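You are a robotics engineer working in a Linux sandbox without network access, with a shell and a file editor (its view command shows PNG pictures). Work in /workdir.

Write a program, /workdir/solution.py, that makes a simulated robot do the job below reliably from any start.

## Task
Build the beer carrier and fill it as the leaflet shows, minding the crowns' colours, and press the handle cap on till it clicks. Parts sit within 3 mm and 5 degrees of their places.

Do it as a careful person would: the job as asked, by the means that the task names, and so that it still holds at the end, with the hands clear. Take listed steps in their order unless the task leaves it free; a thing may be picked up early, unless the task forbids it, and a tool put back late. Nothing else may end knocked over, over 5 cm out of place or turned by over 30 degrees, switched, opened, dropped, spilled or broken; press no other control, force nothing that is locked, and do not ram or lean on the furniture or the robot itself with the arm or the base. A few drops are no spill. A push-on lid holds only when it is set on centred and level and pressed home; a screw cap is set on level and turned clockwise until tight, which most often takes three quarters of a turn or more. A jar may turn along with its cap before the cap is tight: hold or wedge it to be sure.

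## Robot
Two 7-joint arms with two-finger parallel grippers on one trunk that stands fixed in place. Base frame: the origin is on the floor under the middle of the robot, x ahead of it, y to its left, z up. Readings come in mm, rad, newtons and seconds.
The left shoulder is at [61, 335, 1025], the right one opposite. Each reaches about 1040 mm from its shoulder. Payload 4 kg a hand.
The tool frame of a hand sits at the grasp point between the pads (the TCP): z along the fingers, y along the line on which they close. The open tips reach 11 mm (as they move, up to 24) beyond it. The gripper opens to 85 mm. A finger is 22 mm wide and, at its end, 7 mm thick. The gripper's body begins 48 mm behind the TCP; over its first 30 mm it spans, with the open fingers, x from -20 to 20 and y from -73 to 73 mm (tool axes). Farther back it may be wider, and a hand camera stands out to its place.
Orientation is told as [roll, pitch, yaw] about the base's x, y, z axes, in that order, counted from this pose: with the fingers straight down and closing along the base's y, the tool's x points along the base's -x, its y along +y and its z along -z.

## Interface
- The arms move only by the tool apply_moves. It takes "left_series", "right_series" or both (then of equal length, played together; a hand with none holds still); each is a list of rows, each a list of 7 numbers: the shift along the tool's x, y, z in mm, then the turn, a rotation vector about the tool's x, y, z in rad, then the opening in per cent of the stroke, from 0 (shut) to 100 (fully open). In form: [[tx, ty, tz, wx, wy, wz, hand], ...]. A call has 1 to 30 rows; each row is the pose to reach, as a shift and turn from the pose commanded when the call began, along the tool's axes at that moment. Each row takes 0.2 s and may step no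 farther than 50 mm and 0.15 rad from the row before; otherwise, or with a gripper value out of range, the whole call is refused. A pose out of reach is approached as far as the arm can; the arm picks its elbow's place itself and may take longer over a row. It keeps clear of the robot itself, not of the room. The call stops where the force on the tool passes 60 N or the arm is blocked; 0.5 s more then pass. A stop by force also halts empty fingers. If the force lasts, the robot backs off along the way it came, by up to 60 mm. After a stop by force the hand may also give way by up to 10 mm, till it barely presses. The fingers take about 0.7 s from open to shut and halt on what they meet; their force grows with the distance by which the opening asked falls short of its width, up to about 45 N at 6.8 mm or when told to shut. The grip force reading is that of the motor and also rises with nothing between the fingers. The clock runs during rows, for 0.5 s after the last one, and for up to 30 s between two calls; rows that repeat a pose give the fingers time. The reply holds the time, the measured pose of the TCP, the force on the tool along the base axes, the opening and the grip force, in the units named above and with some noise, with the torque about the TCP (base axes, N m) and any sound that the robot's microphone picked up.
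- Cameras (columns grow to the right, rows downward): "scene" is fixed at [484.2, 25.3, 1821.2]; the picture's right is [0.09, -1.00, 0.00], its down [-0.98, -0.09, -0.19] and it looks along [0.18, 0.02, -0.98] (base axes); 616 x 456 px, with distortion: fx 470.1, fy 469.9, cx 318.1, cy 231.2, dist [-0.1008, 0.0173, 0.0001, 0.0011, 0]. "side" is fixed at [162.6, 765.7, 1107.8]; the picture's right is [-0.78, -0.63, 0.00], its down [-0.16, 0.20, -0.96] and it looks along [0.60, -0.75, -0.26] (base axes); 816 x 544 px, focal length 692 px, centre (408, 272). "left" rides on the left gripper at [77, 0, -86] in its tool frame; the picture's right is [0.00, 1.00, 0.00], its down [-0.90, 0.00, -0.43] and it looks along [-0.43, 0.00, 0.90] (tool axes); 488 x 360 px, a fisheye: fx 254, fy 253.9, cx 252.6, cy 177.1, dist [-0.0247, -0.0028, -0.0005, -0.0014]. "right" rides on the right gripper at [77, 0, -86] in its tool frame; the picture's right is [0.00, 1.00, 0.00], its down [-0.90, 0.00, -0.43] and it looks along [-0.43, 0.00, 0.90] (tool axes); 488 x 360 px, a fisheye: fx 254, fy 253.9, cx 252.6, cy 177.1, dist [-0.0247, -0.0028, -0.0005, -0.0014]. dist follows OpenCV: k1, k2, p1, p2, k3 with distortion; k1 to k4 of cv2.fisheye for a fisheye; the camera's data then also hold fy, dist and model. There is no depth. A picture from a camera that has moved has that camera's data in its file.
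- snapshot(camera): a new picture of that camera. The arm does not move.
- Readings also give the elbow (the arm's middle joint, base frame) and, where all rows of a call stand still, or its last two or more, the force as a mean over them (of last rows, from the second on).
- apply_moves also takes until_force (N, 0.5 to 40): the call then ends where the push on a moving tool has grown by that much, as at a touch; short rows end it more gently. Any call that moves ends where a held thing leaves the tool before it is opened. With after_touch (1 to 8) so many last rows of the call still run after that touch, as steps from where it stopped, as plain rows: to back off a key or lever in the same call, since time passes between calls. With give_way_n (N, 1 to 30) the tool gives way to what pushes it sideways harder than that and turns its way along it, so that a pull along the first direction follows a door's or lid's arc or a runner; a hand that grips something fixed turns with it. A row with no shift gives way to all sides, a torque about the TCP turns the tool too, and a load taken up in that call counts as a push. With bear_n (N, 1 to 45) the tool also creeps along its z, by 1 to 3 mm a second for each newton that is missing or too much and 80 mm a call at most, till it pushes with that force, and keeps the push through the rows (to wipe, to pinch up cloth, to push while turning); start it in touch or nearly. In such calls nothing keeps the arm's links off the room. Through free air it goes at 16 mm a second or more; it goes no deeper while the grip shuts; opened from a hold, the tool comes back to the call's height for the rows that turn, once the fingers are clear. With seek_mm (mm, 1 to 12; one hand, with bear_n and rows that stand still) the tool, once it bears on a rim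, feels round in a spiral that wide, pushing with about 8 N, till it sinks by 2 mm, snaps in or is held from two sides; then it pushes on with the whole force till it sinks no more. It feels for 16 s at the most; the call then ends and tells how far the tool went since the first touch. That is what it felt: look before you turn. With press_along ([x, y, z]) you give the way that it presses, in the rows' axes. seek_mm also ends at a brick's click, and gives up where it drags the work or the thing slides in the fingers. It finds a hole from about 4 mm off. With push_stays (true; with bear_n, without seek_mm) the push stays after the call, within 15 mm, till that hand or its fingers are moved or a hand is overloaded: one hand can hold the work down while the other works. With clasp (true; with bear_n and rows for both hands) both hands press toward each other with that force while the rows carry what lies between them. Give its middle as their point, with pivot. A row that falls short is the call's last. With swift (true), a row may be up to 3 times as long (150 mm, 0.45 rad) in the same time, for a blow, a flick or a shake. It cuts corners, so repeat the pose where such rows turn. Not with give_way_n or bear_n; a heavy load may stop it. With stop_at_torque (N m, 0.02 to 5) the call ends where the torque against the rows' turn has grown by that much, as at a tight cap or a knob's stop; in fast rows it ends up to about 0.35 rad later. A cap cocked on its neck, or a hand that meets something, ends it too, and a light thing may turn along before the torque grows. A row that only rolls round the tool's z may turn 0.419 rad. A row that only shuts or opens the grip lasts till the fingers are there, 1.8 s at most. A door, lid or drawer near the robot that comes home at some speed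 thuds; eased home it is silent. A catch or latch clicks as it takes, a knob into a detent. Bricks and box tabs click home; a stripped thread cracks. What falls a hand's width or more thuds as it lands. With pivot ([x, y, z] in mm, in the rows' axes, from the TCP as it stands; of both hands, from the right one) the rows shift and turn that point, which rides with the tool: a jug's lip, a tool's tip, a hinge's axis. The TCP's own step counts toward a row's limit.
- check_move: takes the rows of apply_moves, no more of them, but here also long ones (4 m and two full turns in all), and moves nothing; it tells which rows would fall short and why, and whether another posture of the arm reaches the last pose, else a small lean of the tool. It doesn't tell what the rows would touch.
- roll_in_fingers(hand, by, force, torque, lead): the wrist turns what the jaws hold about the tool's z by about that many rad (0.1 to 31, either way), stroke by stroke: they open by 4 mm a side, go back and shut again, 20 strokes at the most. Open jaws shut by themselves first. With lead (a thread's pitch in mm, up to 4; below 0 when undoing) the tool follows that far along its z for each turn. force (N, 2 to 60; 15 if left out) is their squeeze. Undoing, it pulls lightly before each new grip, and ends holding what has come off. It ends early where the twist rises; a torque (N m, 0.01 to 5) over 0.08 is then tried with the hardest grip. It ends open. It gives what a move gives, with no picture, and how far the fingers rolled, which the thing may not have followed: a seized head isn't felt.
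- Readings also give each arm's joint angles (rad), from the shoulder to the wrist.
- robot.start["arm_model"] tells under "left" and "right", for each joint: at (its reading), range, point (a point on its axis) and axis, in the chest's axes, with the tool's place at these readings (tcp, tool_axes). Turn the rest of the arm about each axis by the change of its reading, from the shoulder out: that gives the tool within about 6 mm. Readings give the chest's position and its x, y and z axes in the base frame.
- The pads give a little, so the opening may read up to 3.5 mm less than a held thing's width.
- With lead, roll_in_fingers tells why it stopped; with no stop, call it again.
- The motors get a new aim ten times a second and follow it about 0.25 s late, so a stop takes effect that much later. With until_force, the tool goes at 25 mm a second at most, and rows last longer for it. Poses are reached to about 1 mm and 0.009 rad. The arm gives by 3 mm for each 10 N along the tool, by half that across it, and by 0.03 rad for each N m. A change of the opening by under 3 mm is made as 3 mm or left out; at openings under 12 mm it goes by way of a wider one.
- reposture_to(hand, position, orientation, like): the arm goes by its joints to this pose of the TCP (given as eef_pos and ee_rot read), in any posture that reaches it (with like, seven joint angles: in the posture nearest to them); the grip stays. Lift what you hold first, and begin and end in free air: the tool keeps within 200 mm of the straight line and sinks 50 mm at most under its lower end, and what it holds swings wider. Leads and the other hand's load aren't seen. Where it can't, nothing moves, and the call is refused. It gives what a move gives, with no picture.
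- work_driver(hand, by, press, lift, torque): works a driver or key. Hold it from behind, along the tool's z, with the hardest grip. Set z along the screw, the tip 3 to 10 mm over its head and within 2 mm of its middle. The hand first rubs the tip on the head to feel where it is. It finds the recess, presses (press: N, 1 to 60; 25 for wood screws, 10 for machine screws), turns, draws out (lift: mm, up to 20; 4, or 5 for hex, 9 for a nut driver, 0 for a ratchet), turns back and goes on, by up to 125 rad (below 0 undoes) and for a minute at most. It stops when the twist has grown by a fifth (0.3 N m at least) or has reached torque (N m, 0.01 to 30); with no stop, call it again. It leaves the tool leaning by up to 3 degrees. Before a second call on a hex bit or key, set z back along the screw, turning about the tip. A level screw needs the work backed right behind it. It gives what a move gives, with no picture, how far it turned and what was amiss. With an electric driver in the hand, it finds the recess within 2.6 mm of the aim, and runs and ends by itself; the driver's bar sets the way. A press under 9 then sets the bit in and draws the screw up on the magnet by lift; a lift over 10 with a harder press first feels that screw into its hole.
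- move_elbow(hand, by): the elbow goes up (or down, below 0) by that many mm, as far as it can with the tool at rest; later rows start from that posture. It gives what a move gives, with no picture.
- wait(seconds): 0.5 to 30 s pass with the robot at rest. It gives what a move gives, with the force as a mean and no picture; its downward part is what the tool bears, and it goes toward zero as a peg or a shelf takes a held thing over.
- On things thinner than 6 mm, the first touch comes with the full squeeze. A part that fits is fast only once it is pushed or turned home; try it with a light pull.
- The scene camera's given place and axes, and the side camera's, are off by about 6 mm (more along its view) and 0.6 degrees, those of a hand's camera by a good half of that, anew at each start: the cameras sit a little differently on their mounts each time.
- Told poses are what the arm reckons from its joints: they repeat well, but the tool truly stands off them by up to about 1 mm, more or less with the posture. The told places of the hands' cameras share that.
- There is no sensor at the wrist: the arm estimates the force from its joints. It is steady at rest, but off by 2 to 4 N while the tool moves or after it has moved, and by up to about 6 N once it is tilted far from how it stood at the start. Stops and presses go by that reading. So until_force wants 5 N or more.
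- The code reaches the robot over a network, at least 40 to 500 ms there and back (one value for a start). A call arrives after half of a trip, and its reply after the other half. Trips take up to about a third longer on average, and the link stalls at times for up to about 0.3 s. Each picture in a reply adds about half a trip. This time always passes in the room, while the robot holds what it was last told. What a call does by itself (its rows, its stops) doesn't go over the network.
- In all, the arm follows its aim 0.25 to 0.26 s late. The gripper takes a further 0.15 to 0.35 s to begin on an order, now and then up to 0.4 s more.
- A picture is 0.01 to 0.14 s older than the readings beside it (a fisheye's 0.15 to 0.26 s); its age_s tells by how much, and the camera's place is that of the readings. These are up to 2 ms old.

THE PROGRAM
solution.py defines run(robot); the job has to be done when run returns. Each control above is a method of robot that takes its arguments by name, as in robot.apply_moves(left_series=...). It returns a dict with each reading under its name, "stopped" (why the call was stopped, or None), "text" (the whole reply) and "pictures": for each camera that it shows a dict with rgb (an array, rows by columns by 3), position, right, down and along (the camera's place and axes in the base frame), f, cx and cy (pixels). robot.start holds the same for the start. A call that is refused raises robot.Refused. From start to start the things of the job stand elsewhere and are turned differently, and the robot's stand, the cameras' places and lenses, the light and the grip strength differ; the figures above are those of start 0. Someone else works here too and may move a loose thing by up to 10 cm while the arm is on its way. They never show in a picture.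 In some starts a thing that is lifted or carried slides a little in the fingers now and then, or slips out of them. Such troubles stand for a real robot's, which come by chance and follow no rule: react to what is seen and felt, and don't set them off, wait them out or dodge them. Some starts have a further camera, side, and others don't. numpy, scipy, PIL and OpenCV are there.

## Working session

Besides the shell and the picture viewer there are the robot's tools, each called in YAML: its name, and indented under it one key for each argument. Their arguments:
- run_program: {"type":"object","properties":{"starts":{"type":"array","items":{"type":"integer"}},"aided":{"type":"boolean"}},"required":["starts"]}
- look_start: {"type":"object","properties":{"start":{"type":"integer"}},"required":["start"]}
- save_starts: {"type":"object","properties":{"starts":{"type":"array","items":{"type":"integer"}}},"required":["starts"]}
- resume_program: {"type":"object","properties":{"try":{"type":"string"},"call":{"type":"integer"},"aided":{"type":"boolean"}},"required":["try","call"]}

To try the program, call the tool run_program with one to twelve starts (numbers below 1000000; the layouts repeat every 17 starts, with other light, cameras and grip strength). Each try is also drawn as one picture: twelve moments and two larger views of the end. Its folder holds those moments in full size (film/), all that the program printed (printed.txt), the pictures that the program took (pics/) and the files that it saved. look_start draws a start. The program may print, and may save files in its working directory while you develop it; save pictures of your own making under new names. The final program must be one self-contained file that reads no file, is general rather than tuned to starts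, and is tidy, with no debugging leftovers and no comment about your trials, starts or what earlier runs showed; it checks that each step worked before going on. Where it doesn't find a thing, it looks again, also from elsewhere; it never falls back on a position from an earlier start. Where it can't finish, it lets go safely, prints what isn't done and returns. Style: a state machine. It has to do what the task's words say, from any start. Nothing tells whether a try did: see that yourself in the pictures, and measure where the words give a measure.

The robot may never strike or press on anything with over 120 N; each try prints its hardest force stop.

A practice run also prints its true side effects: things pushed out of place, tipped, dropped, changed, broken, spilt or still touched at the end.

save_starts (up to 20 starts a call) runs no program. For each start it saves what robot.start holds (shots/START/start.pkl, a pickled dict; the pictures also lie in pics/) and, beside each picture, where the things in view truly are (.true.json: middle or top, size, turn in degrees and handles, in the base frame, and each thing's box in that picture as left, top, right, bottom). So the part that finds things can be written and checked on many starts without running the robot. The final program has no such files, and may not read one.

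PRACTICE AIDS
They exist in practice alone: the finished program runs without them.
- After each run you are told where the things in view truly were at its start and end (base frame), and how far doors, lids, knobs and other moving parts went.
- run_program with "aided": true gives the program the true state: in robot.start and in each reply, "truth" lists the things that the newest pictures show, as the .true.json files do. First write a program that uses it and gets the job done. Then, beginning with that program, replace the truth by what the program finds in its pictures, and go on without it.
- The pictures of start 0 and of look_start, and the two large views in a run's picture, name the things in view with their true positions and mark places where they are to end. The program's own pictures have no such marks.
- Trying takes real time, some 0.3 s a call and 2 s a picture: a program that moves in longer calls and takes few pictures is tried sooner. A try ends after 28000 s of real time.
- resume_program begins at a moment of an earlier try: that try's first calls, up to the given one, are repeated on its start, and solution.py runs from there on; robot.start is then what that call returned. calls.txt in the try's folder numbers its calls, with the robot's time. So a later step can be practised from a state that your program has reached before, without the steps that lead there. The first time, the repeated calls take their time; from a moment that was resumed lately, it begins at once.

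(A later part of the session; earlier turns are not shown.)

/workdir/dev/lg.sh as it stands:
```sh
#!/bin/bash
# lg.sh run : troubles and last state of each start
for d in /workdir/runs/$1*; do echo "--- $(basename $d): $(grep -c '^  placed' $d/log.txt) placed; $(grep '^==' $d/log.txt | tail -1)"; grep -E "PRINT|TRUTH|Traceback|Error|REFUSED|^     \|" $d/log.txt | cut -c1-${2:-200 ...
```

```bash
cd /workdir; dev/lg.sh 009 220 8
```

```text
--- 009_start0: 6 placed; == carry @311 t531 near left peg, stood on the table
  TRUTH #49 amber beer bottle at [708.0, -366.0, 834.0] off [-3.  2. -0.] yaw -94.0 tilt 0
  TRUTH #122 stout beer bottle at [720.0, -187.0, 834.0] off [-3. -2.  1.] yaw -144.0 tilt 0 ; pale beer bottle at [714.0, -277.0, 834.0] off [-3. -2.  1.] yaw -119.0 tilt 0
  TRUTH #142 pale beer bottle at [808.0, -193.0, 834.0] off [-3. -3.  0.] yaw -69.0 tilt 0
  #217 reposture_to REFUSED it found no way there; nothing moved
  #218 reposture_to REFUSED it found no way there; nothing moved
  #219 reposture_to REFUSED it found no way there; nothing moved
  #220 reposture_to REFUSED it found no way there; nothing moved
  #221 reposture_to REFUSED it found no way there; nothing moved
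--- 009_start18: 6 placed; == carry @313 t584 near left peg, stood on the table
  TRUTH #124 stout beer bottle at [715.0, -194.0, 834.0] off [-4. -1.  1.] yaw -143.0 tilt 0
  TRUTH #171 locking peg at [738.0, 25.0, 787.0] off [ 1. -3. -1.] yaw -180.0 tilt 1
  TRUTH #172 locking peg at [737.0, 25.0, 787.0] off [-0. -3. -1.] yaw -180.0 tilt 1
  #219 reposture_to REFUSED it found no way there; nothing moved
  #220 reposture_to REFUSED it found no way there; nothing moved
  #221 reposture_to REFUSED it found no way there; nothing moved
  #222 reposture_to REFUSED it found no way there; nothing moved
  #223 reposture_to REFUSED it found no way there; nothing moved
--- 009_start20: 6 placed; == carry @319 t602 near left peg, stood on the table
  TRUTH #52 amber beer bottle at [714.0, -366.0, 834.0] off [-3.  2. -0.] yaw -93.0 tilt 0
  #195 reposture_to REFUSED it found no way there; nothing moved
  #198 reposture_to REFUSED it found no way there; nothing moved
  #225 reposture_to REFUSED it found no way there; nothing moved
  #226 reposture_to REFUSED it found no way there; nothing moved
  #227 reposture_to REFUSED it found no way there; nothing moved
  #228 reposture_to REFUSED it found no way there; nothing moved
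  #229 reposture_to REFUSED it found no way there; nothing moved
--- 009_start21: 17 placed; == carry @549 t1414 red bottle of the near row
  #111 reposture_to REFUSED it found no way there; nothing moved
  TRUTH #154 carrier floor at [585.0, 38.0, 752.0] off [ 2. 11.  1.] yaw -91.0 tilt 0 ; end panel at [585.0, 140.0, 863.0] off [ 3. 12.  0.] yaw -1.0 tilt 0 ; end panel at [584.0, -64.0, 864.0] off [ 0. 11.  2.] yaw -1.0
  TRUTH #201 locking peg at [621.0, 156.0, 792.0] off [-1.  2. -4.] yaw 89.0 tilt 0
  #255 reposture_to REFUSED it found no way there; nothing moved
  TRUTH #438 amber beer bottle at [708.0, -368.0, 834.0] off [-3. -1.  1.] yaw -89.0 tilt 0
PRINT lower: the bottle does not go down into its seat
  TRUTH #451 stout beer bottle at [481.0, 36.0, 935.0] off [-0. -3. -8.] yaw -98.0 tilt 3 ; amber beer bottle at [708.0, -368.0, 834.0] off [-3. -1.  1.] yaw -89.0 tilt 0
  TRUTH #455 stout beer bottle at [481.0, 36.0, 935.0] off [-0. -4. -8.] yaw -98.0 tilt 3 ; amber beer bottle at [708.0, -368.0, 834.0] off [-3. -1.  1.] yaw -89.0 tilt 0
--- 009_start23: 0 placed; == carry @67 t202 right end panel
PRINT carry: the left arm was stopped on its way
--- 009_start24: 5 placed; == lower @251 t496 far left peg
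  TRUTH #126 pale beer bottle at [708.0, -286.0, 834.0] off [-1. -3.  1.] yaw -120.0 tilt 0 ; pale beer bottle at [803.0, -204.0, 834.0] off [ 3. -6.  1.] yaw -70.0 tilt 0
  #194 reposture_to REFUSED it found no way there; nothing moved
  #197 reposture_to REFUSED it found no way there; nothing moved
  TRUTH #205 locking peg at [636.0, 137.0, 795.0] off [-0.  4. -0.] yaw 91.0 tilt 0
PRINT lower: the peg does not go down into its seat
  TRUTH #213 end panel at [599.0, 106.0, 863.0] off [ -1. -11.  -1.] yaw 0.0 tilt 6
  TRUTH #222 end panel at [599.0, 106.0, 863.0] off [  1. -10.  -2.] yaw 0.0 tilt 6
  TRUTH #231 end panel at [599.0, 104.0, 863.0] off [  0. -11.  -2.] yaw 0.0 tilt 6
--- 009_start5: 15 placed; == align @466 t1100 yellow bottle of the far row
  #110 reposture_to REFUSED it found no way there; nothing moved
PRINT check: the far side rail sits 6.8 mm off
     | left hand out of reach, approached as far as the arm can: row 19 (row 19: joint 4 at its end (1 is at the shoulder); short by 3.0 mm and 0.035 rad)
     | left hand out of reach, approached as far as the arm can: row 2 (row 2: joint 4 at its end (1 is at the shoulder); short by 14.0 mm and 0.0 rad)
PRINT regrip: the fingers did not shut on what they should
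  TRUTH #296 side rail at [666.0, 24.0, 810.0] off [ 2.  6. -1.] yaw -90.0 tilt 0
PRINT check: the yellow bottle of the far row sits 2.9 mm off
PRINT regrip: the fingers met something on their way in
--- 009_start9: 4 placed; == carry @165 t352 far left peg, stood on the table
  TRUTH #52 amber beer bottle at [729.0, -369.0, 834.0] off [-3.  2.  0.] yaw -89.0 tilt 0
     | heard: thud
     | stopped (left hand): the held thing left the tool; the commanded pose is now the measured one
PRINT carry: the peg slipped out of the left hand
```

```bash
cd /workdir; echo START0; grep -n -A14 "^== choose @2[01]" runs/009_start0/log.txt | cut -c1-220 | tail -40; grep -B3 -A3 "REFUSED" runs/009_start20/log.txt | cut -c1-200 | head -30; echo; echo START23; tail -32 runs/009_start23/log.txt | cut -c1-260
```

```text
START0
232:== choose @207 t452 
233-  plan near left peg, stood on the table right part 10 grip 5 cost 2.4
234-== fetch @207 t452 near left peg, stood on the table
235-  #208 apply r t456 [436.3 181.7 816.1] F [1.0, -1.2, 2.5] M [-0.04, 0.54, 0.22] gap 23.7 rows 2 [0. 0. 0.]  
236-  #209 repos r t459 [456.8 -70.4 950.1] F [0.9, 2.2, 0.5] M [-0.34, 0.45, -0.26] gap 23.7   
237-  #210 repos r t462 [ 596.8 -321.3  842. ] F [0.2, 0.8, 0.7] M [-0.01, 0.36, 0.07] gap 23.7   
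238-  FIT 0212_31 mat moved [1.1 0.5 0.3 | -0.0 0.0 -0.2] 0.93/370 cpu 0.8
239-  #213 apply r t467 [ 623.2 -322.   799. ] F [-2.4, 1.1, 3.1] M [-0.24, 0.03, 0.01] gap 23.7 rows 9 [ 1.  -0.7 50.2] {'until_force': 12} 
240-  #214 apply r t469 [ 623.2 -321.9  799.3] F [-2.3, 1.4, 3.4] M [-0.25, 0.03, 0.0] gap 12.2 rows 2 [0. 0. 0.]  
241-  #215 apply r t472 [ 622.9 -322.4  859. ] F [0.8, 1.5, -0.1] M [-0.2, 0.22, -0.31] gap 12.2 rows 8 [ 30.2   0.1 -51.9] {'until_force': 30} 
242-== carry @215 t472 near left peg, stood on the table
243-  #216 repos r t475 [ 481.5 -323.   869.2] F [2.0, 1.3, 0.5] M [-0.03, 0.41, -0.21] gap 12.2   
244-  #217 reposture_to REFUSED it found no way there; nothing moved
245-  #218 reposture_to REFUSED it found no way there; nothing moved
246-  #219 reposture_to REFUSED it found no way there; nothing moved
  #193 apply l t454 [728.6  20.7 849.6] F [-0.1, -0.1, -2.0] M [0.08, -0.36, -0.04] gap 22.0 rows 8 [-28.5   0.1 -52.8] {'until_force': 30} 
== carry @193 t454 far left peg
  #194 repos l t459 [ 556.9   54.3 1043.1] F [0.1, 1.8, -1.7] M [-0.07, -0.25, -0.06] gap 22.0   
  #195 reposture_to REFUSED it found no way there; nothing moved
  #196 repos l t462 [ 517.8   80.  1108.7] F [0.0, 1.1, -2.6] M [0.11, -0.29, -0.06] gap 22.0   
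  #197 repos l t466 [428.  104.9 932.2] F [0.1, -0.7, 0.3] M [0.38, -0.23, 0.06] gap 22.0   
  #198 reposture_to REFUSED it found no way there; nothing moved
  #199 repos l t472 [474.2 130.  997. ] F [2.1, 2.7, -2.7] M [-0.3, 0.36, 0.26] gap 22.0   
  #200 repos l t478 [639.9 210.7 997.7] F [0.6, -2.4, -2.0] M [0.35, -0.18, 0.01] gap 22.0   
  #201 repos l t480 [639.1 154.6 820.7] F [0.4, -0.9, -0.8] M [0.17, -0.25, 0.08] gap 22.0   
--
  #223 apply r t527 [ 627.9 -323.3  860. ] F [-0.2, -0.2, -1.7] M [0.12, -0.02, -0.13] gap 12.0 rows 8 [ 30.1   0.  -51.9] {'until_force': 30} 
== carry @223 t527 near left peg, stood on the table
  #224 repos r t531 [ 487.5 -323.8  870. ] F [1.9, -1.1, -0.4] M [0.34, 0.49, 0.05] gap 12.0   
  #225 reposture_to REFUSED it found no way there; nothing moved
  #226 reposture_to REFUSED it found no way there; nothing moved
  #227 reposture_to REFUSED it found no way there; nothing moved
  #228 reposture_to REFUSED it found no way there; nothing moved
  #229 reposture_to REFUSED it found no way there; nothing moved
  #230 reposture_to REFUSED it found no way there; nothing moved
  #231 reposture_to REFUSED it found no way there; nothing moved
  #232 repos l t539 [ 369.6  430.2 1100.1] F [-0.1, 0.2, -2.1] M [-0.01, -0.18, 0.06] gap 32.8   
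  #233 reposture_to REFUSED it found no way there; nothing moved
  #234 reposture_to REFUSED it found no way there; nothing moved
  #235 reposture_to REFUSED it found no way there; nothing moved
  #236 reposture_to REFUSED it found no way there; nothing moved
  #237 reposture_to REFUSED it found no way there; nothing moved
  #238 reposture_to REFUSED it found no way there; nothing moved
  #239 reposture_to REFUSED it found no way there; nothing moved
  #240 reposture_to REFUSED it found no way there; nothing moved

START23
  #50 repos r t168 [ 671.3 -219.3 1037. ] F [1.4, 1.6, -1.8] M [-0.46, -0.19, -0.19] gap 85.1   
  FIT 0052_11 mat moved [-1.0 -0.9 -0.6 | 0.0 -0.0 -0.0] 0.92/863 cpu 1.2
== choose @52 t170 
  plan right end panel left part 1 grip 1 cost 0.8
== fetch @52 t170 right end panel
  #53 apply l t174 [ 556.4  232.1 1048.8] F [-0.3, -1.1, 0.2] M [-0.12, -0.16, 0.19] gap 22.1 rows 2 [0. 0. 0.]  
  #54 repos l t177 [ 665.   413.6 1027.2] F [-1.7, -1.0, -0.8] M [-0.15, -0.4, -0.02] gap 22.1   
  FIT 0056_12 rack moved [-0.0 -0.4 -0.0 | 0.0 -0.0 -0.1] 0.97/827 cpu 0.9
  #57 apply l t183 [682.4 412.3 979.9] F [0.0, -2.0, -0.3] M [0.1, -0.09, 0.16] gap 22.1 rows 9 [ 0.2  0.4 50. ] {'until_force': 12} 
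  #58 apply l t184 [682.2 412.6 979.8] F [0.0, -2.0, -0.4] M [0.08, -0.15, 0.15] gap 8.9 rows 2 [0. 0. 0.]  
  #59 apply l t187 [ 682.6  412.6 1025.7] F [-1.7, -1.8, -2.8] M [0.23, -0.26, -0.02] gap 8.9 rows 6 [ 15.4  -0.1 -42.3] {'until_force': 30} 
== carry @59 t187 right end panel
  #60 repos r t190 [ 369.2 -430.1 1100.4] F [-0.7, 2.0, 0.9] M [-0.18, -0.18, -0.11] gap 85.1   
  #61 repos l t192 [ 682.9  412.5 1076.3] F [-0.1, -2.7, -1.8] M [0.26, -0.23, 0.11] gap 8.9   
  #62 repos l t196 [ 600.2 -113.  1034.4] F [-0.2, -2.3, -2.1] M [0.24, -0.19, 0.26] gap 8.9   
  #63 repos l t198 [ 600.9 -112.7  989.9] F [-1.1, -1.8, 4.3] M [0.24, -0.49, 0.01] gap 8.9   
PRINT carry: the left arm was stopped on its way
== carry @63 t198 right end panel
  #64 repos l t199 [ 600.9 -112.7  989.9] F [-0.7, -1.8, 3.9] M [0.2, -0.6, 0.02] gap 8.9   
PRINT carry: the left arm was stopped on its way
== carry @64 t199 right end panel
  #65 repos l t200 [ 600.9 -112.6  989.9] F [-0.4, -1.8, 4.5] M [0.23, -0.14, -0.03] gap 8.9   
PRINT carry: the left arm was stopped on its way
== carry @65 t200 right end panel
  #66 repos l t201 [ 601.  -112.6  989.9] F [-0.4, -1.9, 4.6] M [0.26, -0.15, -0.02] gap 8.9   
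PRINT carry: the left arm was stopped on its way
== carry @66 t201 right end panel
  #67 repos l t202 [ 601.  -112.6  989.9] F [-0.3, -2.1, 3.5] M [0.19, -0.49, 0.06] gap 8.9   
PRINT carry: the left arm was stopped on its way
== carry @67 t202 right end panel
  #68 repos l t203 [ 601.  -112.6  989.9] F [-0.5, -2.0, 3.7] M [0.23, -0.58, 0.04] gap 8.9   
PRINT carry: the left arm was stopped on its way
```

```bash
cd /workdir; cat dev/p1_geometry.py | sed -n 1,147p; cat dev/p3_models.py
```

```text
# ----------------------------------------------------------------------------
# Poses (4 x 4 matrices, mm) and cameras
# ----------------------------------------------------------------------------

TOOL_AT_REST = np.diag([-1.0, 1.0, -1.0])
GAMMA = 2.2
UP = np.array([0.0, 0.0, 1.0])
EYE, EYE_SLANT = (77.0, 0.0, -86.0), 25.5


def pose(position=(0, 0, 0), rotation=None):
    t = np.eye(4)
    t[:3, 3] = position
    if rotation is not None:
        t[:3, :3] = rotation
    return t


def shift(x=0.0, y=0.0, z=0.0):
    return pose((x, y, z))


def turn(axis, degrees):
    return pose(rotation=Rotation.from_euler(axis, degrees, degrees=True).as_matrix())


def inverse(t):
    return pose(-t[:3, :3].T @ t[:3, 3], t[:3, :3].T)


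def apply(t, points):
    return np.asarray(points, float) @ t[:3, :3].T + t[:3, 3]


def nudge(six):
    """The pose for a shift and a rotation vector."""
    return pose(six[:3], Rotation.from_rotvec(six[3:]).as_matrix())


def offset(a, b):
    """Shift and rotation vector that lead from pose a to pose b, in a's axes."""
    t = inverse(a) @ b
    return np.r_[t[:3, 3], Rotation.from_matrix(t[:3, :3]).as_rotvec()]


def carried_over(t):
    """The matrix that turns a small nudge of a pose into that of the pose followed by t."""
    back = t[:3, :3].T
    return np.block([[back, back @ np.cross(np.eye(3), t[:3, 3]).T], [np.zeros((3, 3)), back]])


def heading(t):
    """Direction of the pose's x axis seen from above, in degrees."""
    return math.degrees(math.atan2(t[1, 0], t[0, 0]))


def upright(position, degrees):
    return shift(*position) @ turn("z", degrees)


def wrap(degrees, period=360.0):
    return (degrees + period / 2) % period - period / 2


def unit(v):
    return v / np.maximum(np.linalg.norm(v, axis=-1, keepdims=True), 1e-9)


def hand_pose(position, azimuth, tilt):
    """Fingers down, then tilted towards the azimuth; the camera rides on the upper side."""
    return upright(position, azimuth) @ turn("y", -tilt) @ turn("x", 180)


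def looking(target, distance, azimuth, tilt, above=12.0):
    """The hand's pose from which its camera has the target so many degrees above the picture's middle."""
    hand = hand_pose((0, 0, 0), azimuth, tilt)
    sight = (hand @ turn("y", above - EYE_SLANT))[:3, 2]
    return shift(*(np.asarray(target) - distance * sight - apply(hand, EYE))) @ hand


class View:
    """A picture and the camera that took it."""

    def __init__(self, name, picture, mount=None):
        axes = np.array([picture["right"], picture["down"], picture["along"]], float).T
        self.name = name
        self.told = pose(picture["position"], Rotation.from_matrix(axes).as_matrix())
        self.mount = np.eye(4) if mount is None else mount
        self.pose = self.told @ self.mount
        self.focal = np.array([picture["f"], picture.get("fy", picture["f"])], float)
        self.centre = np.array([picture["cx"], picture["cy"]], float)
        self.fisheye = picture.get("model") == "fisheye"
        self.dist = np.r_[np.asarray(picture.get("dist", []), float), np.zeros(5)][:5]
        self.image = np.asarray(picture["rgb"], np.float32)
        self.linear = (self.image / 255) ** GAMMA
        self.hands = []

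    def pixels(self, local):
        """Pixels of points given in the camera's own axes."""
        k = self.dist
        if self.fisheye:
            r = np.hypot(local[..., 0], local[..., 1]) + 1e-9
            a = np.minimum(np.arctan2(r, local[..., 2]), 1.45)
            a2 = a * a
            bent = a * (1 + a2 * (k[0] + a2 * (k[1] + a2 * (k[2] + a2 * k[3]))))
            flat = local[..., :2] * (bent / r)[..., None]
        else:
            depth = np.maximum(local[..., 2], 1.0)
            x, y = np.clip(local[..., 0] / depth, -1.5, 1.5), np.clip(local[..., 1] / depth, -1.5, 1.5)
            r2 = x * x + y * y
            gain = 1 + r2 * (k[0] + r2 * (k[1] + r2 * k[4]))
            flat = np.stack([x * gain + 2 * k[2] * x * y + k[3] * (r2 + 2 * x * x),
                             y * gain + 2 * k[3] * x * y + k[2] * (r2 + 2 * y * y)], -1)
        return flat * self.focal + self.centre

    def project(self, points):
        return self.pixels(apply(inverse(self.pose), points))

    def ridges(self):
        """For each of eight directions, how much each pixel looks like lying near an edge that runs so."""
        soft = cv2.GaussianBlur(self.image, (0, 0), 1.0)
        gain = np.sqrt(130 / (soft.mean(-1) + 30)) / 8
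        across, down = cv2.Sobel(soft, cv2.CV_32F, 1, 0), cv2.Sobel(soft, cv2.CV_32F, 0, 1)
        sizes = [gain * np.linalg.norm(down * math.cos(a) - across * math.sin(a), axis=-1)
                 for a in np.arange(8) * math.pi / 8]
        maps = []
        for i, size in enumerate(sizes):
            clean = np.maximum(size - sizes[i - 4], 0)
            near = cv2.GaussianBlur(cv2.dilate(clean ** 2 / (clean ** 2 + 7.0 ** 2), np.ones((3, 3))), (0, 0), 1.5)
            maps.append(near - 0.6 * cv2.GaussianBlur(near, (0, 0), 10))
        return np.array(maps)

    def shows(self, pixels, margin=3.0):
        height, width = self.image.shape[:2]
        inside = ((pixels >= margin) & (pixels <= np.array([width, height]) - 1 - margin)).all(-1)
        if self.fisheye:
            inside &= np.linalg.norm((pixels - self.centre) / self.focal, axis=-1) < 1.02
        return inside

    def light(self, pixels):
        """The picture in linear light, sampled at a two-dimensional array of pixels."""
        grid = pixels.astype(np.float32)
        return cv2.remap(self.linear, grid[..., 0], grid[..., 1], cv2.INTER_CUBIC, borderMode=cv2.BORDER_REPLICATE)

    def colours(self, pixels):
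        return 255 * np.maximum(self.light(pixels), 0) ** (1 / GAMMA)
# ----------------------------------------------------------------------------
# The kit's parts and the gripper
# ----------------------------------------------------------------------------

TABLE_Z = 740.0
PANEL_Y, RAIL_X, CROSS_Y, BOARD_Z, HANDLE_Z = 101.2, 67.1, 33.1, 40.0, 222.0
TENON_X, PEG_Y, FLOOR_TOP = 36.0, 112.5, 24.0
TRAY_TOP = 8.7
LOOSE = (20, 20, 0.3, 0.001, 0.001, 0.2)
RACK_ROWS = (119.4, 77.3, 35.3, -3.7, -42.8, -81.8, -120.7)
PEG_ROWS, PEG_COLUMN = (105.3, 53.0, 0.8, -51.5), -68.3


def floor_solid():
    """The floor in the carrier's frame: x away from the robot, y to its left."""
    quarter = [(63, 96.5), (51, 96.5), (51, 128), (49, 132), (23, 132), (21, 128), (21, 96.5)]
    half = [(x, -y) for x, y in reversed(quarter)] + quarter
    holes = [rectangle(x - 6.6, x + 6.6, y - 6.5, y + 6.5) for x in (TENON_X, -TENON_X) for y in (PEG_Y, -PEG_Y)]
    return Solid([Prism(mirrored(half), 15, FLOOR_TOP, holes=holes), block(-50, 50, -85, 85, 0, 15)],
                 crisp=lambda x, y, z: (np.abs(y) < 128) & (z > 14.5))


def panel_solid():
    crown = [(25 * math.cos(a), HANDLE_Z + 25 * math.sin(a)) for a in np.radians(np.linspace(12.5, 90, 8))[:-1]]
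    slot = [(RAIL_X + 3.5, 100), (RAIL_X + 3.5, 70), (RAIL_X - 3.5, 70), (RAIL_X - 3.5, 100)]
    half = [(85, 0), (85, 100)] + slot + [(52, 100)] + crown + [(0, HANDLE_Z + 25)]
    holes = [rectangle(x - 15.5, x + 15.5, 14.5, 24.5) for x in (TENON_X, -TENON_X)]
    return Solid([Prism(mirrored(half), -4.5, 4.5, ALONG_Y, holes + [circle(9.5, 0, HANDLE_Z)])])


def board_solid(length, from_below, from_above, gap_below=7.2):
    border = [(-length / 2, 0)]
    for x in from_below:
        border += [(x - gap_below / 2, 0), (x - gap_below / 2, 30), (x + gap_below / 2, 30), (x + gap_below / 2, 0)]
    border += [(length / 2, 0), (length / 2, 60)]
    for x in reversed(from_above):
        border += [(x + 4.1, 60), (x + 3.6, 30), (x - 3.6, 30), (x - 4.1, 60)]
    return Solid([Prism(border + [(-length / 2, 60)], -3, 3, ALONG_Y)])


def tray_solid(length, holders):
    """A base with pairs of holder strips, each given by middle, length, half gap and height."""
    strips = [block(x - long / 2, x + long / 2, y + side * gap, y + side * (gap + 5.5), 8, 8 + height)
              for x, y, long, gap, height in holders for side in (1, -1)]
    return Solid([block(-length / 2, length / 2, -135, 135, 0, 8)] + strips, 6.0, crisp=lambda x, y, z: (z > 7) & (z < 9) & (
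        np.maximum(np.abs(x) / length * 2, np.abs(y) / 135) > 0.99))


def linkage(gap):
    """How far the fingertips have come forward at an opening, and where the outer knuckle is (y, z)."""
    across = 37 - (85.4 - gap) / 2
    ahead = math.sqrt(57.5 ** 2 - across ** 2) - 44
    swing = math.atan2(44 + ahead, across) - math.atan2(44, 37) - 0.117
    return ahead, np.array([30.6 + 31.7 * math.cos(swing), -83.5 + 31.7 * math.sin(swing)])


@functools.lru_cache(maxsize=None)
def gripper_solid(gap, pad=2.5):
    """What the hand hides from a camera, in tool axes, at an opening and grown by pad."""
    (z, knuckle), y = linkage(gap), gap / 2
    tip = rectangle(y - pad, y + 7.5 + pad, z - 27, z + 11 + pad)
    link = [(y - pad, z - 26 + pad), (y + 14 + pad, z - 23 + pad), (y + 31 + pad, z - 36 + pad),
            (knuckle[0] + 8 + pad, knuckle[1]), (knuckle[0], -92), (4, -92), (6 - pad, -72), (y - pad, z - 37)]
    prisms = [block(-20 - pad, 20 + pad, -38, 38, -100, -63 + pad), block(-60, -30, -25, 25, -128, -78),
              Prism(circle(40, corners=12), -150, -98), Prism(circle(48, corners=12), -350, -150)]
    for side in (1, -1):
        prisms.append(Prism([(side * u, v) for u, v in tip], -11 - pad, 11 + pad, ALONG_X))
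        prisms.append(Prism([(side * u, v) for u, v in link], -19.5 - pad, 19.5 + pad, ALONG_X))
    return Solid(prisms)


@functools.lru_cache(maxsize=None)
def gripper_balls(gap):
    """Balls (centre and radius, tool axes) that cover the hand and the wrist at an opening."""
    (z, knuckle), y = linkage(gap), gap / 2
    finger = [(x, y + 3.7, z + 7.3 - 7.5 * i, 3.9) for x in (-7.5, 0, 7.5) for i in range(5)]
    finger += [(x, y + u, z - v, 6) for x in (-8, 0, 8) for u, v in ((7, 31), (16, 35), (25, 40))]
    for share in (0.25, 0.5, 0.75, 1.0):
        u, v = np.array([y + 25, z - 40]) * (1 - share) + knuckle * share
        finger += [(x, u, v, 7.5) for x in (-12, 0, 12)]
    finger += [(x, y + 7 + (6 - y) * share, z - 33 - (44 + z) * share, 7) for x in (-13, 13) for share in (0.15, 0.4, 0.65)]
    half = finger + [(0, 22, -83, 21), (0, 42, -85, 16), (-46, 11, -92, 16), (-46, 11, -114, 16),
                     (64, 26, -154, 25)]
    middle = [(0, 0, -82, 21), (0, 0, -130, 42), (80, 0, -99, 22), (52, 0, -116, 12), (60, 0, -154, 26)]
    middle += [(0, 0, -165 - 30 * i, 48) for i in range(5)]
    return np.array(half + [(x, -u, v, r) for x, u, v, r in half] + middle, float)


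FINGER_HULL = np.array([(0, y, z, 26) for y in (-48, -16, 16, 48) for z in (-50, -25, 0)], float)
FLOOR = floor_solid()
PANEL = panel_solid()
RAIL = board_solid(244, (-PANEL_Y, PANEL_Y), (-CROSS_Y, CROSS_Y), 10.2)
CROSS_DIVIDER = board_solid(164, (-RAIL_X, RAIL_X), (0,))
LONG_DIVIDER = board_solid(191, (-CROSS_Y, CROSS_Y), ())
PEG = Solid([Prism(mirrored([(6, 0), (6, 19), (11, 19), (11, 47)]), -6, 6, ALONG_Y)], crisp=lambda x, y, z: z > 2)
BOTTLE = Solid([Turned([(0, 0), (27.4, 0), (27.4, 104), (20.3, 122), (12.7, 141), (12.7, 162), (14.5, 162),
                        (14.1, 170), (0, 170)])], 8.0)
HANDLE = Solid([Turned([(0, -22), (11, -22), (15, -18), (15, 0), (9, 0), (9, 227.5), (6.5, 231), (0, 231)], ALONG_X)])
CAP = Solid([Turned([(0, 18), (9.5, 18), (10.2, 0), (15, 0), (15, 18.7), (11.4, 22.3), (0, 22.3)])])
RACK = tray_solid(300, [(0, y, long, gap, 14) for y, long, gap in
                        zip(RACK_ROWS, (126, 126, 135, 135, 115, 100, 100), (4.8, 4.8, 3.3, 3.3, 3.3, 3.3, 3.3))])
MAT = tray_solid(310, [(PEG_COLUMN, y, 26, 6.9, 16) for y in PEG_ROWS])
TABLE = Solid([block(330, 1280, -590, 660, 690, TABLE_Z), block(-200, 1000, -1200, -590, 0, 930)])
LEAFLET = Solid([Prism([(0, 0), (180, 0), (135, 275)], -260, 260, ALONG_Y)])
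```

```bash
cd /workdir; ls runs/009_start0; sed -n '214,222p' runs/009_start0/calls.txt | cut -c1-400; echo; grep -h "REFUSED" runs/009*/log.txt | cut -d' ' -f4- | sort | uniq -c; for s in 20 21 24 5; do for n in $(grep REFUSED runs/009_start$s/log.txt | head -3 | sed 's/ *#\([0-9]*\).*/\1/'); do grep -E "^ *$n\b" runs/009_start$s/calls.txt | cut -c1-300; done; done
```

```text
calls.txt
ck
film
film.png
fit
log.txt
pics
printed.txt
solution.py
214 468.6 s apply_moves
215 471.6 s apply_moves
216 474.7 s reposture_to
217 481.2 s reposture_to
218 493.6 s reposture_to
219 506.1 s reposture_to
220 518.8 s reposture_to
221 531.3 s reposture_to
222 544.3 s reposture_to

    332 reposture_to REFUSED it found no way there; nothing moved
195 461.7 s reposture_to
198 477.6 s reposture_to
225 570.4 s reposture_to
111 279.0 s reposture_to
255 626.5 s reposture_to
464 1172.3 s reposture_to
194 408.6 s reposture_to
197 422.8 s reposture_to
110 263.3 s reposture_to
```

```bash
cd /workdir; echo START9; tail -32 runs/009_start9/log.txt | cut -c1-230;  echo START24; grep -n "^==" runs/009_start24/log.txt | sed -n 5,50p | tr '\n' ' ' | cut -c1-1500
```

```text
START9
== align @144 t316 near right peg
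  #145 repos l t318 [ 468.8 -118.8  790.4] F [-1.8, -0.3, 1.1] M [-0.14, 0.26, -0.13] gap 85.2   
  FIT 0148_23 floor moved [0.0 -0.1 0.0 | -0.0 0.0 -0.1] 0.90/290 0.89/151 ; peg moved [1.8 -0.0 -0.6 | -0.0 -1.4 0.1] 0.86/14 0.92/26 cpu 0.9
  #149 apply r t322 [ 568.5 -115.3  820.4] F [-0.5, 0.0, -0.9] M [0.07, -0.09, -0.03] gap 22.0 rows 1 [-1.8  0.1  0.6] {'until_force': 10} 
  #150 apply r t323 [ 567.7 -111.5  816.1] F [1.5, -1.2, -2.1] M [0.18, 0.11, 0.15] gap 22.0 rows 2 [-1.8  0.   5.4] {'until_force': 10} 
== lower @150 t323 near right peg
  #151 apply r t326 [ 568.2 -111.6  793.4] F [-2.2, -1.8, -1.1] M [0.47, -0.32, -0.03] gap 22.0 rows 11 [11.8  0.  23.7] {'until_force': 10} STOP stopped in row 11 (right hand): the force on the tool changed by as much as was aske
  short [ 0.38 -0.08  0.19]
== release @151 t326 near right peg
  #152 apply r t327 [ 568.2 -111.5  793.5] F [-2.0, -1.6, -1.6] M [0.48, -0.32, -0.03] gap 32.8 rows 2 [0. 0. 0.]  
  #153 apply r t329 [ 568.3 -132.   834.6] F [0.2, -1.4, -3.1] M [0.44, 0.11, -0.14] gap 32.8 rows 6 [  0.   0. -45.]  
== check @153 t329 near right peg
  FIT 0156_24 floor moved [0.2 -0.0 0.0 | -0.0 -0.0 0.1] 0.95/310 0.84/152 ; peg moved [0.7 -0.2 0.1 | -0.6 -0.3 0.2] 0.94/33 1.00/36 cpu 1.1
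  placed near right peg [0.3 -0.2 0.1 | -0.5 -0.3 0.2] floor [604.17  15.1  739.18] rpy [-0.04  0.04  0.05]
== choose @156 t330 
  plan far left peg, stood on the table left part 8 grip 5 cost 1.9
== fetch @156 t330 far left peg, stood on the table
  #157 apply l t334 [ 468.6 -118.6  790. ] F [-1.7, -0.2, 1.4] M [-0.14, 0.28, -0.15] gap 23.7 rows 2 [0. 0. 0.]  
  #158 repos r t337 [ 369.5 -431.  1100.1] F [1.0, -1.2, -1.3] M [0.2, 0.02, 0.08] gap 32.8   
  #159 repos l t340 [ 541.  -172.9  845.5] F [0.6, 1.1, 0.8] M [-0.21, 0.33, -0.21] gap 23.7   
  #160 repos l t343 [ 613.9 -228.2  841.9] F [-0.8, 1.0, 0.7] M [-0.23, 0.09, -0.1] gap 23.7   
  FIT 0162_25 mat moved [-0.8 -1.6 0.0 | 0.0 -0.0 0.2] 0.91/369 cpu 0.9
  #163 apply l t348 [ 637.  -228.9  799.4] F [-0.1, 0.1, 3.4] M [-0.26, 0.31, 0.08] gap 23.7 rows 9 [-1.1  1.2 49.1] {'until_force': 12} 
  #164 apply l t349 [ 637.  -228.8  799.3] F [-0.1, 0.1, 3.5] M [-0.25, 0.3, 0.05] gap 12.0 rows 2 [0. 0. 0.]  
  #165 apply l t352 [ 637.4 -228.5  859.5] F [1.0, 1.6, 0.3] M [-0.24, 0.26, -0.27] gap 12.0 rows 8 [ 30.1   0.  -51.9] {'until_force': 30} 
== carry @165 t352 far left peg, stood on the table
  #166 repos l t357 [ 540.6 -106.9 1037.9] F [0.0, -0.2, -0.7] M [-0.16, -0.07, -0.11] gap 12.0   
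  #167 repos l t360 [ 567.4  -45.9 1026.3] F [-0.7, 1.0, 0.2] M [-0.4, -0.06, -0.15] gap 12.0   
  #168 repos l t362 [611.2 -43.1 992.5] F [0.1, 1.9, -1.9] M [-0.37, 0.13, 0.02] gap 0.0   STOP stopped (left hand): the held thing left the tool; the commanded pose is now the measured 
     | heard: thud
     | stopped (left hand): the held thing left the tool; the commanded pose is now the measured one
PRINT carry: the peg slipped out of the left hand
START24
44:== choose @53 t153  46:== fetch @53 t153 right end panel 53:== carry @60 t171 right end panel 58:== align @64 t180 right end panel 69:== slide_on @77 t200 right end panel 76:== release @81 t209 right end panel 79:== check @83 t212 right end panel 82:== choose @86 t213  84:== fetch @86 t213 left end panel 91:== carry @93 t227 left end panel 95:== align @96 t232 left end panel 99:== slide_on @101 t236 left end panel 106:== release @105 t244 left end panel 109:== check @107 t247 left end panel 112:== choose @110 t248  114:== fetch @110 t248 far right peg 123:== carry @119 t270 far right peg 126:== align @121 t273 far right peg 134:== lower @129 t286 far right peg 137:== release @130 t289 far right peg 140:== check @132 t293 far right peg 143:== choose @135 t294  145:== fetch @135 t294 near right peg 152:== carry @142 t307 near right peg 154:== align @143 t308 near right peg 159:== lower @149 t314 near right peg 162:== release @150 t317 near right peg 165:== check @152 t321 near right peg 168:== choose @155 t322  170:== fetch @155 t322 far left peg, stood on the table 179:== carry @164 t343 far left peg, stood on the table 183:== align @167 t354 far left peg, stood on the table 190:== lower @175 t368 far left peg, stood on the table 193:== release @176 t371 far left peg, stood on the table 196:== check @178 t375 far left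 peg, stood on the table 199:== choose @181 t376  201:== fetch @181 t376 far left peg 212:== carry @192 t402 far left peg 221:== align @200 t425 far left peg 2
```

```bash
cd /workdir; sed -n '95,111p;199,246p' runs/009_start24/log.txt | cut -c1-215
```

```text
== align @96 t232 left end panel
  FIT 0099_17 floor moved [0.0 0.1 0.0 | -0.0 -0.0 0.0] 0.90/221 0.97/193 ; end panel moved [-1.4 0.2 0.2 | 0.1 0.3 0.0] 1.00/114 0.86/76 cpu 0.9
  #100 apply l t234 [599.7 161.8 986.9] F [0.4, -1.6, 0.7] M [0.21, -0.13, 0.08] gap 8.8 rows 1 [ 1.3 -0.3 -0.2] {'until_force': 10} 
  #101 apply l t236 [599.5 161.8 974.1] F [-0.3, -1.5, 0.5] M [0.11, -0.16, 0.0] gap 8.8 rows 3 [-4.3 -0.  12.3] {'until_force': 10} 
== slide_on @101 t236 left end panel
  #102 apply l t237 [599.1 161.5 973.3] F [-2.3, -1.2, 6.4] M [0.12, -0.05, 0.02] gap 8.8 rows 5 [-1.5 -0.   4.2] {'until_force': 8} 
  short [-0.18 41.84 -0.15]
  #103 apply l t238 [599.7 161.  973.5] F [-0.2, -1.1, 1.0] M [0.25, -0.07, -0.04] gap 8.8 rows 1 [ 1.2  1.  -3.3]  
  #104 apply l t242 [599.3 112.7 972.7] F [-2.6, 1.8, -0.6] M [0.56, -0.15, -0.07] gap 8.8 rows 20 [-0. 49.  0.] {'until_force': 10} 
  short [-0.37 -3.22 -0.73]
  #105 apply l t244 [599.4 118.2 973. ] F [-0.7, -2.8, -2.2] M [0.29, -0.13, 0.03] gap 8.8 rows 4 [ 0.  -6.5 -0. ]  
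== release @105 t244 left end panel
  #106 apply l t245 [599.3 118.4 974. ] F [-1.7, -1.4, 1.5] M [0.23, -0.38, -0.06] gap 21.5 rows 2 [0. 0. 0.]  
  #107 apply l t247 [ 584.5  118.2 1016.3] F [0.5, -1.9, 1.1] M [0.35, -0.03, -0.13] gap 21.5 rows 6 [  0.   0. -45.]  
== check @107 t247 left end panel
  FIT 0110_18 floor moved [0.6 -1.6 -0.1 | 0.0 -0.1 0.0] 0.92/281 0.99/143 ; end panel moved [1.3 -0.8 -0.6 | 0.2 -0.5 0.0] 0.99/203 0.97/64 cpu 1.0
  placed left end panel [0.7 0.8 -0.5 | 0.2 -0.4 -0.0] floor [598.97  16.92 740.29] rpy [-0.01  0.14 -0.03]
== choose @181 t376 
  plan far left peg left part 8 grip 0 cost 1.7
== fetch @181 t376 far left peg
  #182 apply l t379 [740.4  40.8 824.9] F [1.0, -1.5, -1.6] M [0.12, -0.09, -0.03] gap 32.5 rows 2 [0. 0. 0.]  
  #183 repos r t381 [541.6  16.2 884.4] F [4.3, -2.8, -1.8] M [0.29, 0.03, 0.49] gap 85.2   
  #184 repos r t383 [ 484.1  -95.8 1013.5] F [0.2, -3.4, 0.1] M [0.44, -0.09, 0.57] gap 85.2   
  #185 repos r t388 [ 369.4 -430.4 1100.3] F [0.4, 0.3, 0.2] M [-0.01, -0.02, 0.02] gap 85.2   
  #186 repos l t391 [720.6  28.8 859. ] F [0.9, -1.1, 1.0] M [0.09, -0.03, -0.01] gap 32.8   
  #187 repos l t393 [702.1  17.4 833.6] F [-0.5, -1.1, 1.6] M [0.22, -0.15, -0.05] gap 32.5   
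  FIT 0189_28 peg moved [-1.9 -4.3 0.3 | 0.0 0.0 1.8] 1.00/52 cpu 0.1
  #190 apply l t397 [729.4  15.2 790. ] F [-0.6, -0.8, 1.3] M [0.1, -0.2, -0.08] gap 32.8 rows 10 [-3.9 -2.4 51.7] {'until_force': 12} 
  #191 apply l t399 [729.5  15.4 789.9] F [-0.6, -0.7, 1.1] M [0.1, -0.2, -0.09] gap 22.0 rows 2 [0. 0. 0.]  
  #192 apply l t402 [729.   15.3 849.8] F [-1.2, -1.6, 0.4] M [0.17, -0.35, -0.21] gap 22.0 rows 8 [-27.9   0.2 -53.1] {'until_force': 30} 
== carry @192 t402 far left peg
  #193 repos l t406 [ 556.    48.7 1043.2] F [-1.0, -0.7, 1.7] M [0.01, -0.28, -0.15] gap 22.0   
  #194 reposture_to REFUSED it found no way there; nothing moved
  #195 repos l t409 [ 576.3   74.1 1017.7] F [-2.1, -2.5, 2.8] M [0.34, -0.26, -0.07] gap 22.0   
  #196 repos l t412 [426.1  99.1 932.1] F [1.0, -2.9, 3.2] M [0.39, 0.1, 0.08] gap 22.0   
  #197 reposture_to REFUSED it found no way there; nothing moved
  #198 repos l t418 [471.6 124.2 996.8] F [0.8, 0.9, -1.3] M [0.06, 0.13, 0.13] gap 22.0   
  #199 repos l t423 [635.9 205.7 997.5] F [2.4, -1.7, -1.0] M [0.14, 0.1, -0.29] gap 22.0   
  #200 repos l t425 [636.1 149.1 820.5] F [2.8, -0.5, -0.2] M [0.0, 0.19, -0.24] gap 22.0   
== align @200 t425 far left peg
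  #201 repos r t428 [ 388.  -279.6 1059.3] F [-0.4, -1.6, 1.4] M [0.27, -0.04, 0.3] gap 85.2   
  #202 repos r t433 [422.   20.7 917.3] F [1.9, -3.0, 0.7] M [0.42, -0.03, 0.48] gap 85.2   
  #203 repos r t436 [439.9 170.3 816. ] F [2.6, -3.5, -1.8] M [0.3, -0.33, 0.47] gap 85.2   
  TRUTH #205 locking peg at [636.0, 137.0, 795.0] off [-0.  4. -0.] yaw 91.0 tilt 0
  FIT 0206_29 floor moved [-1.2 -1.0 0.5 | -0.1 -0.0 -0.3] 0.89/111 0.95/412 ; peg moved [6.9 -0.2 1.1 | 0.3 -3.3 -0.1] 0.86/28 0.62/13 cpu 1.2
  #207 apply l t440 [636.  142.3 825.6] F [2.0, -0.8, -0.5] M [0.13, 0.18, -0.09] gap 22.0 rows 2 [-8.  -0.4 -0.5] {'until_force': 10} 
  #208 apply l t440 [635.4 138.5 820.4] F [1.0, -0.9, -0.9] M [0.05, -0.02, -0.08] gap 22.0 rows 2 [-2.  -0.   5.3] {'until_force': 10} 
== lower @208 t440 far left peg
  #209 apply l t443 [635.9 138.8 810.8] F [0.4, 0.2, -0.1] M [-0.13, 0.05, 0.05] gap 22.0 rows 11 [11.1 -0.1 24.1] {'until_force': 10} STOP stopped in row 9 (left hand): the force on the tool changed by as much as w
  short [ 0.06 -0.21 12.75]
PRINT lower: the peg does not go down into its seat
== back_out @209 t443 far left peg
  #210 apply l t444 [636.5 142.9 825.2] F [2.2, -2.5, -0.9] M [0.37, 0.11, -0.13] gap 22.0 rows 5 [ -2.4   0.1 -14.8] {'until_force': 25} 
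== align @210 t444 far left peg
  #211 repos r t446 [443.9 186.2 816.1] F [0.3, -3.2, -3.9] M [0.17, -0.63, 0.5] gap 85.2   
  TRUTH #213 end panel at [599.0, 106.0, 863.0] off [ -1. -11.  -1.] yaw 0.0 tilt 6
  FIT 0214_30 floor moved [-0.3 -0.5 0.8 | 0.1 -0.0 0.2] 0.65/141 0.81/394 ; peg moved [-0.3 -0.2 -0.4 | 0.3 0.2 -0.1] 0.86/29 0.68/19 cpu 1.2
  #215 apply l t449 [635.  142.2 826.1] F [0.3, -1.8, 0.4] M [0.29, -0.12, -0.05] gap 22.0 rows 1 [-0.5 -0.6 -0.3] {'until_force': 10} 
  #216 apply l t450 [634.7 137.7 821.8] F [0.4, -0.2, -0.1] M [0.13, -0.12, -0.01] gap 22.0 rows 2 [-1.9 -0.   5.3] {'until_force': 10} 
== lower @216 t450 far left peg
  #217 apply l t452 [635.2 138.7 810.3] F [0.7, 1.9, 0.0] M [-0.42, 0.06, -0.08] gap 22.0 rows 11 [11.2 -0.2 24. ] {'until_force': 10} STOP stopped in row 9 (left hand): the force on the tool changed by as much as w
  short [-0.13  0.13 11.72]
PRINT lower: the peg does not go down into its seat
== back_out @217 t452 far left peg
  #218 apply l t454 [635.1 142.2 825.7] F [0.1, -0.4, -1.0] M [0.0, -0.24, -0.27] gap 22.0 rows 5 [ -2.8   0.2 -15.6] {'until_force': 25} 
```

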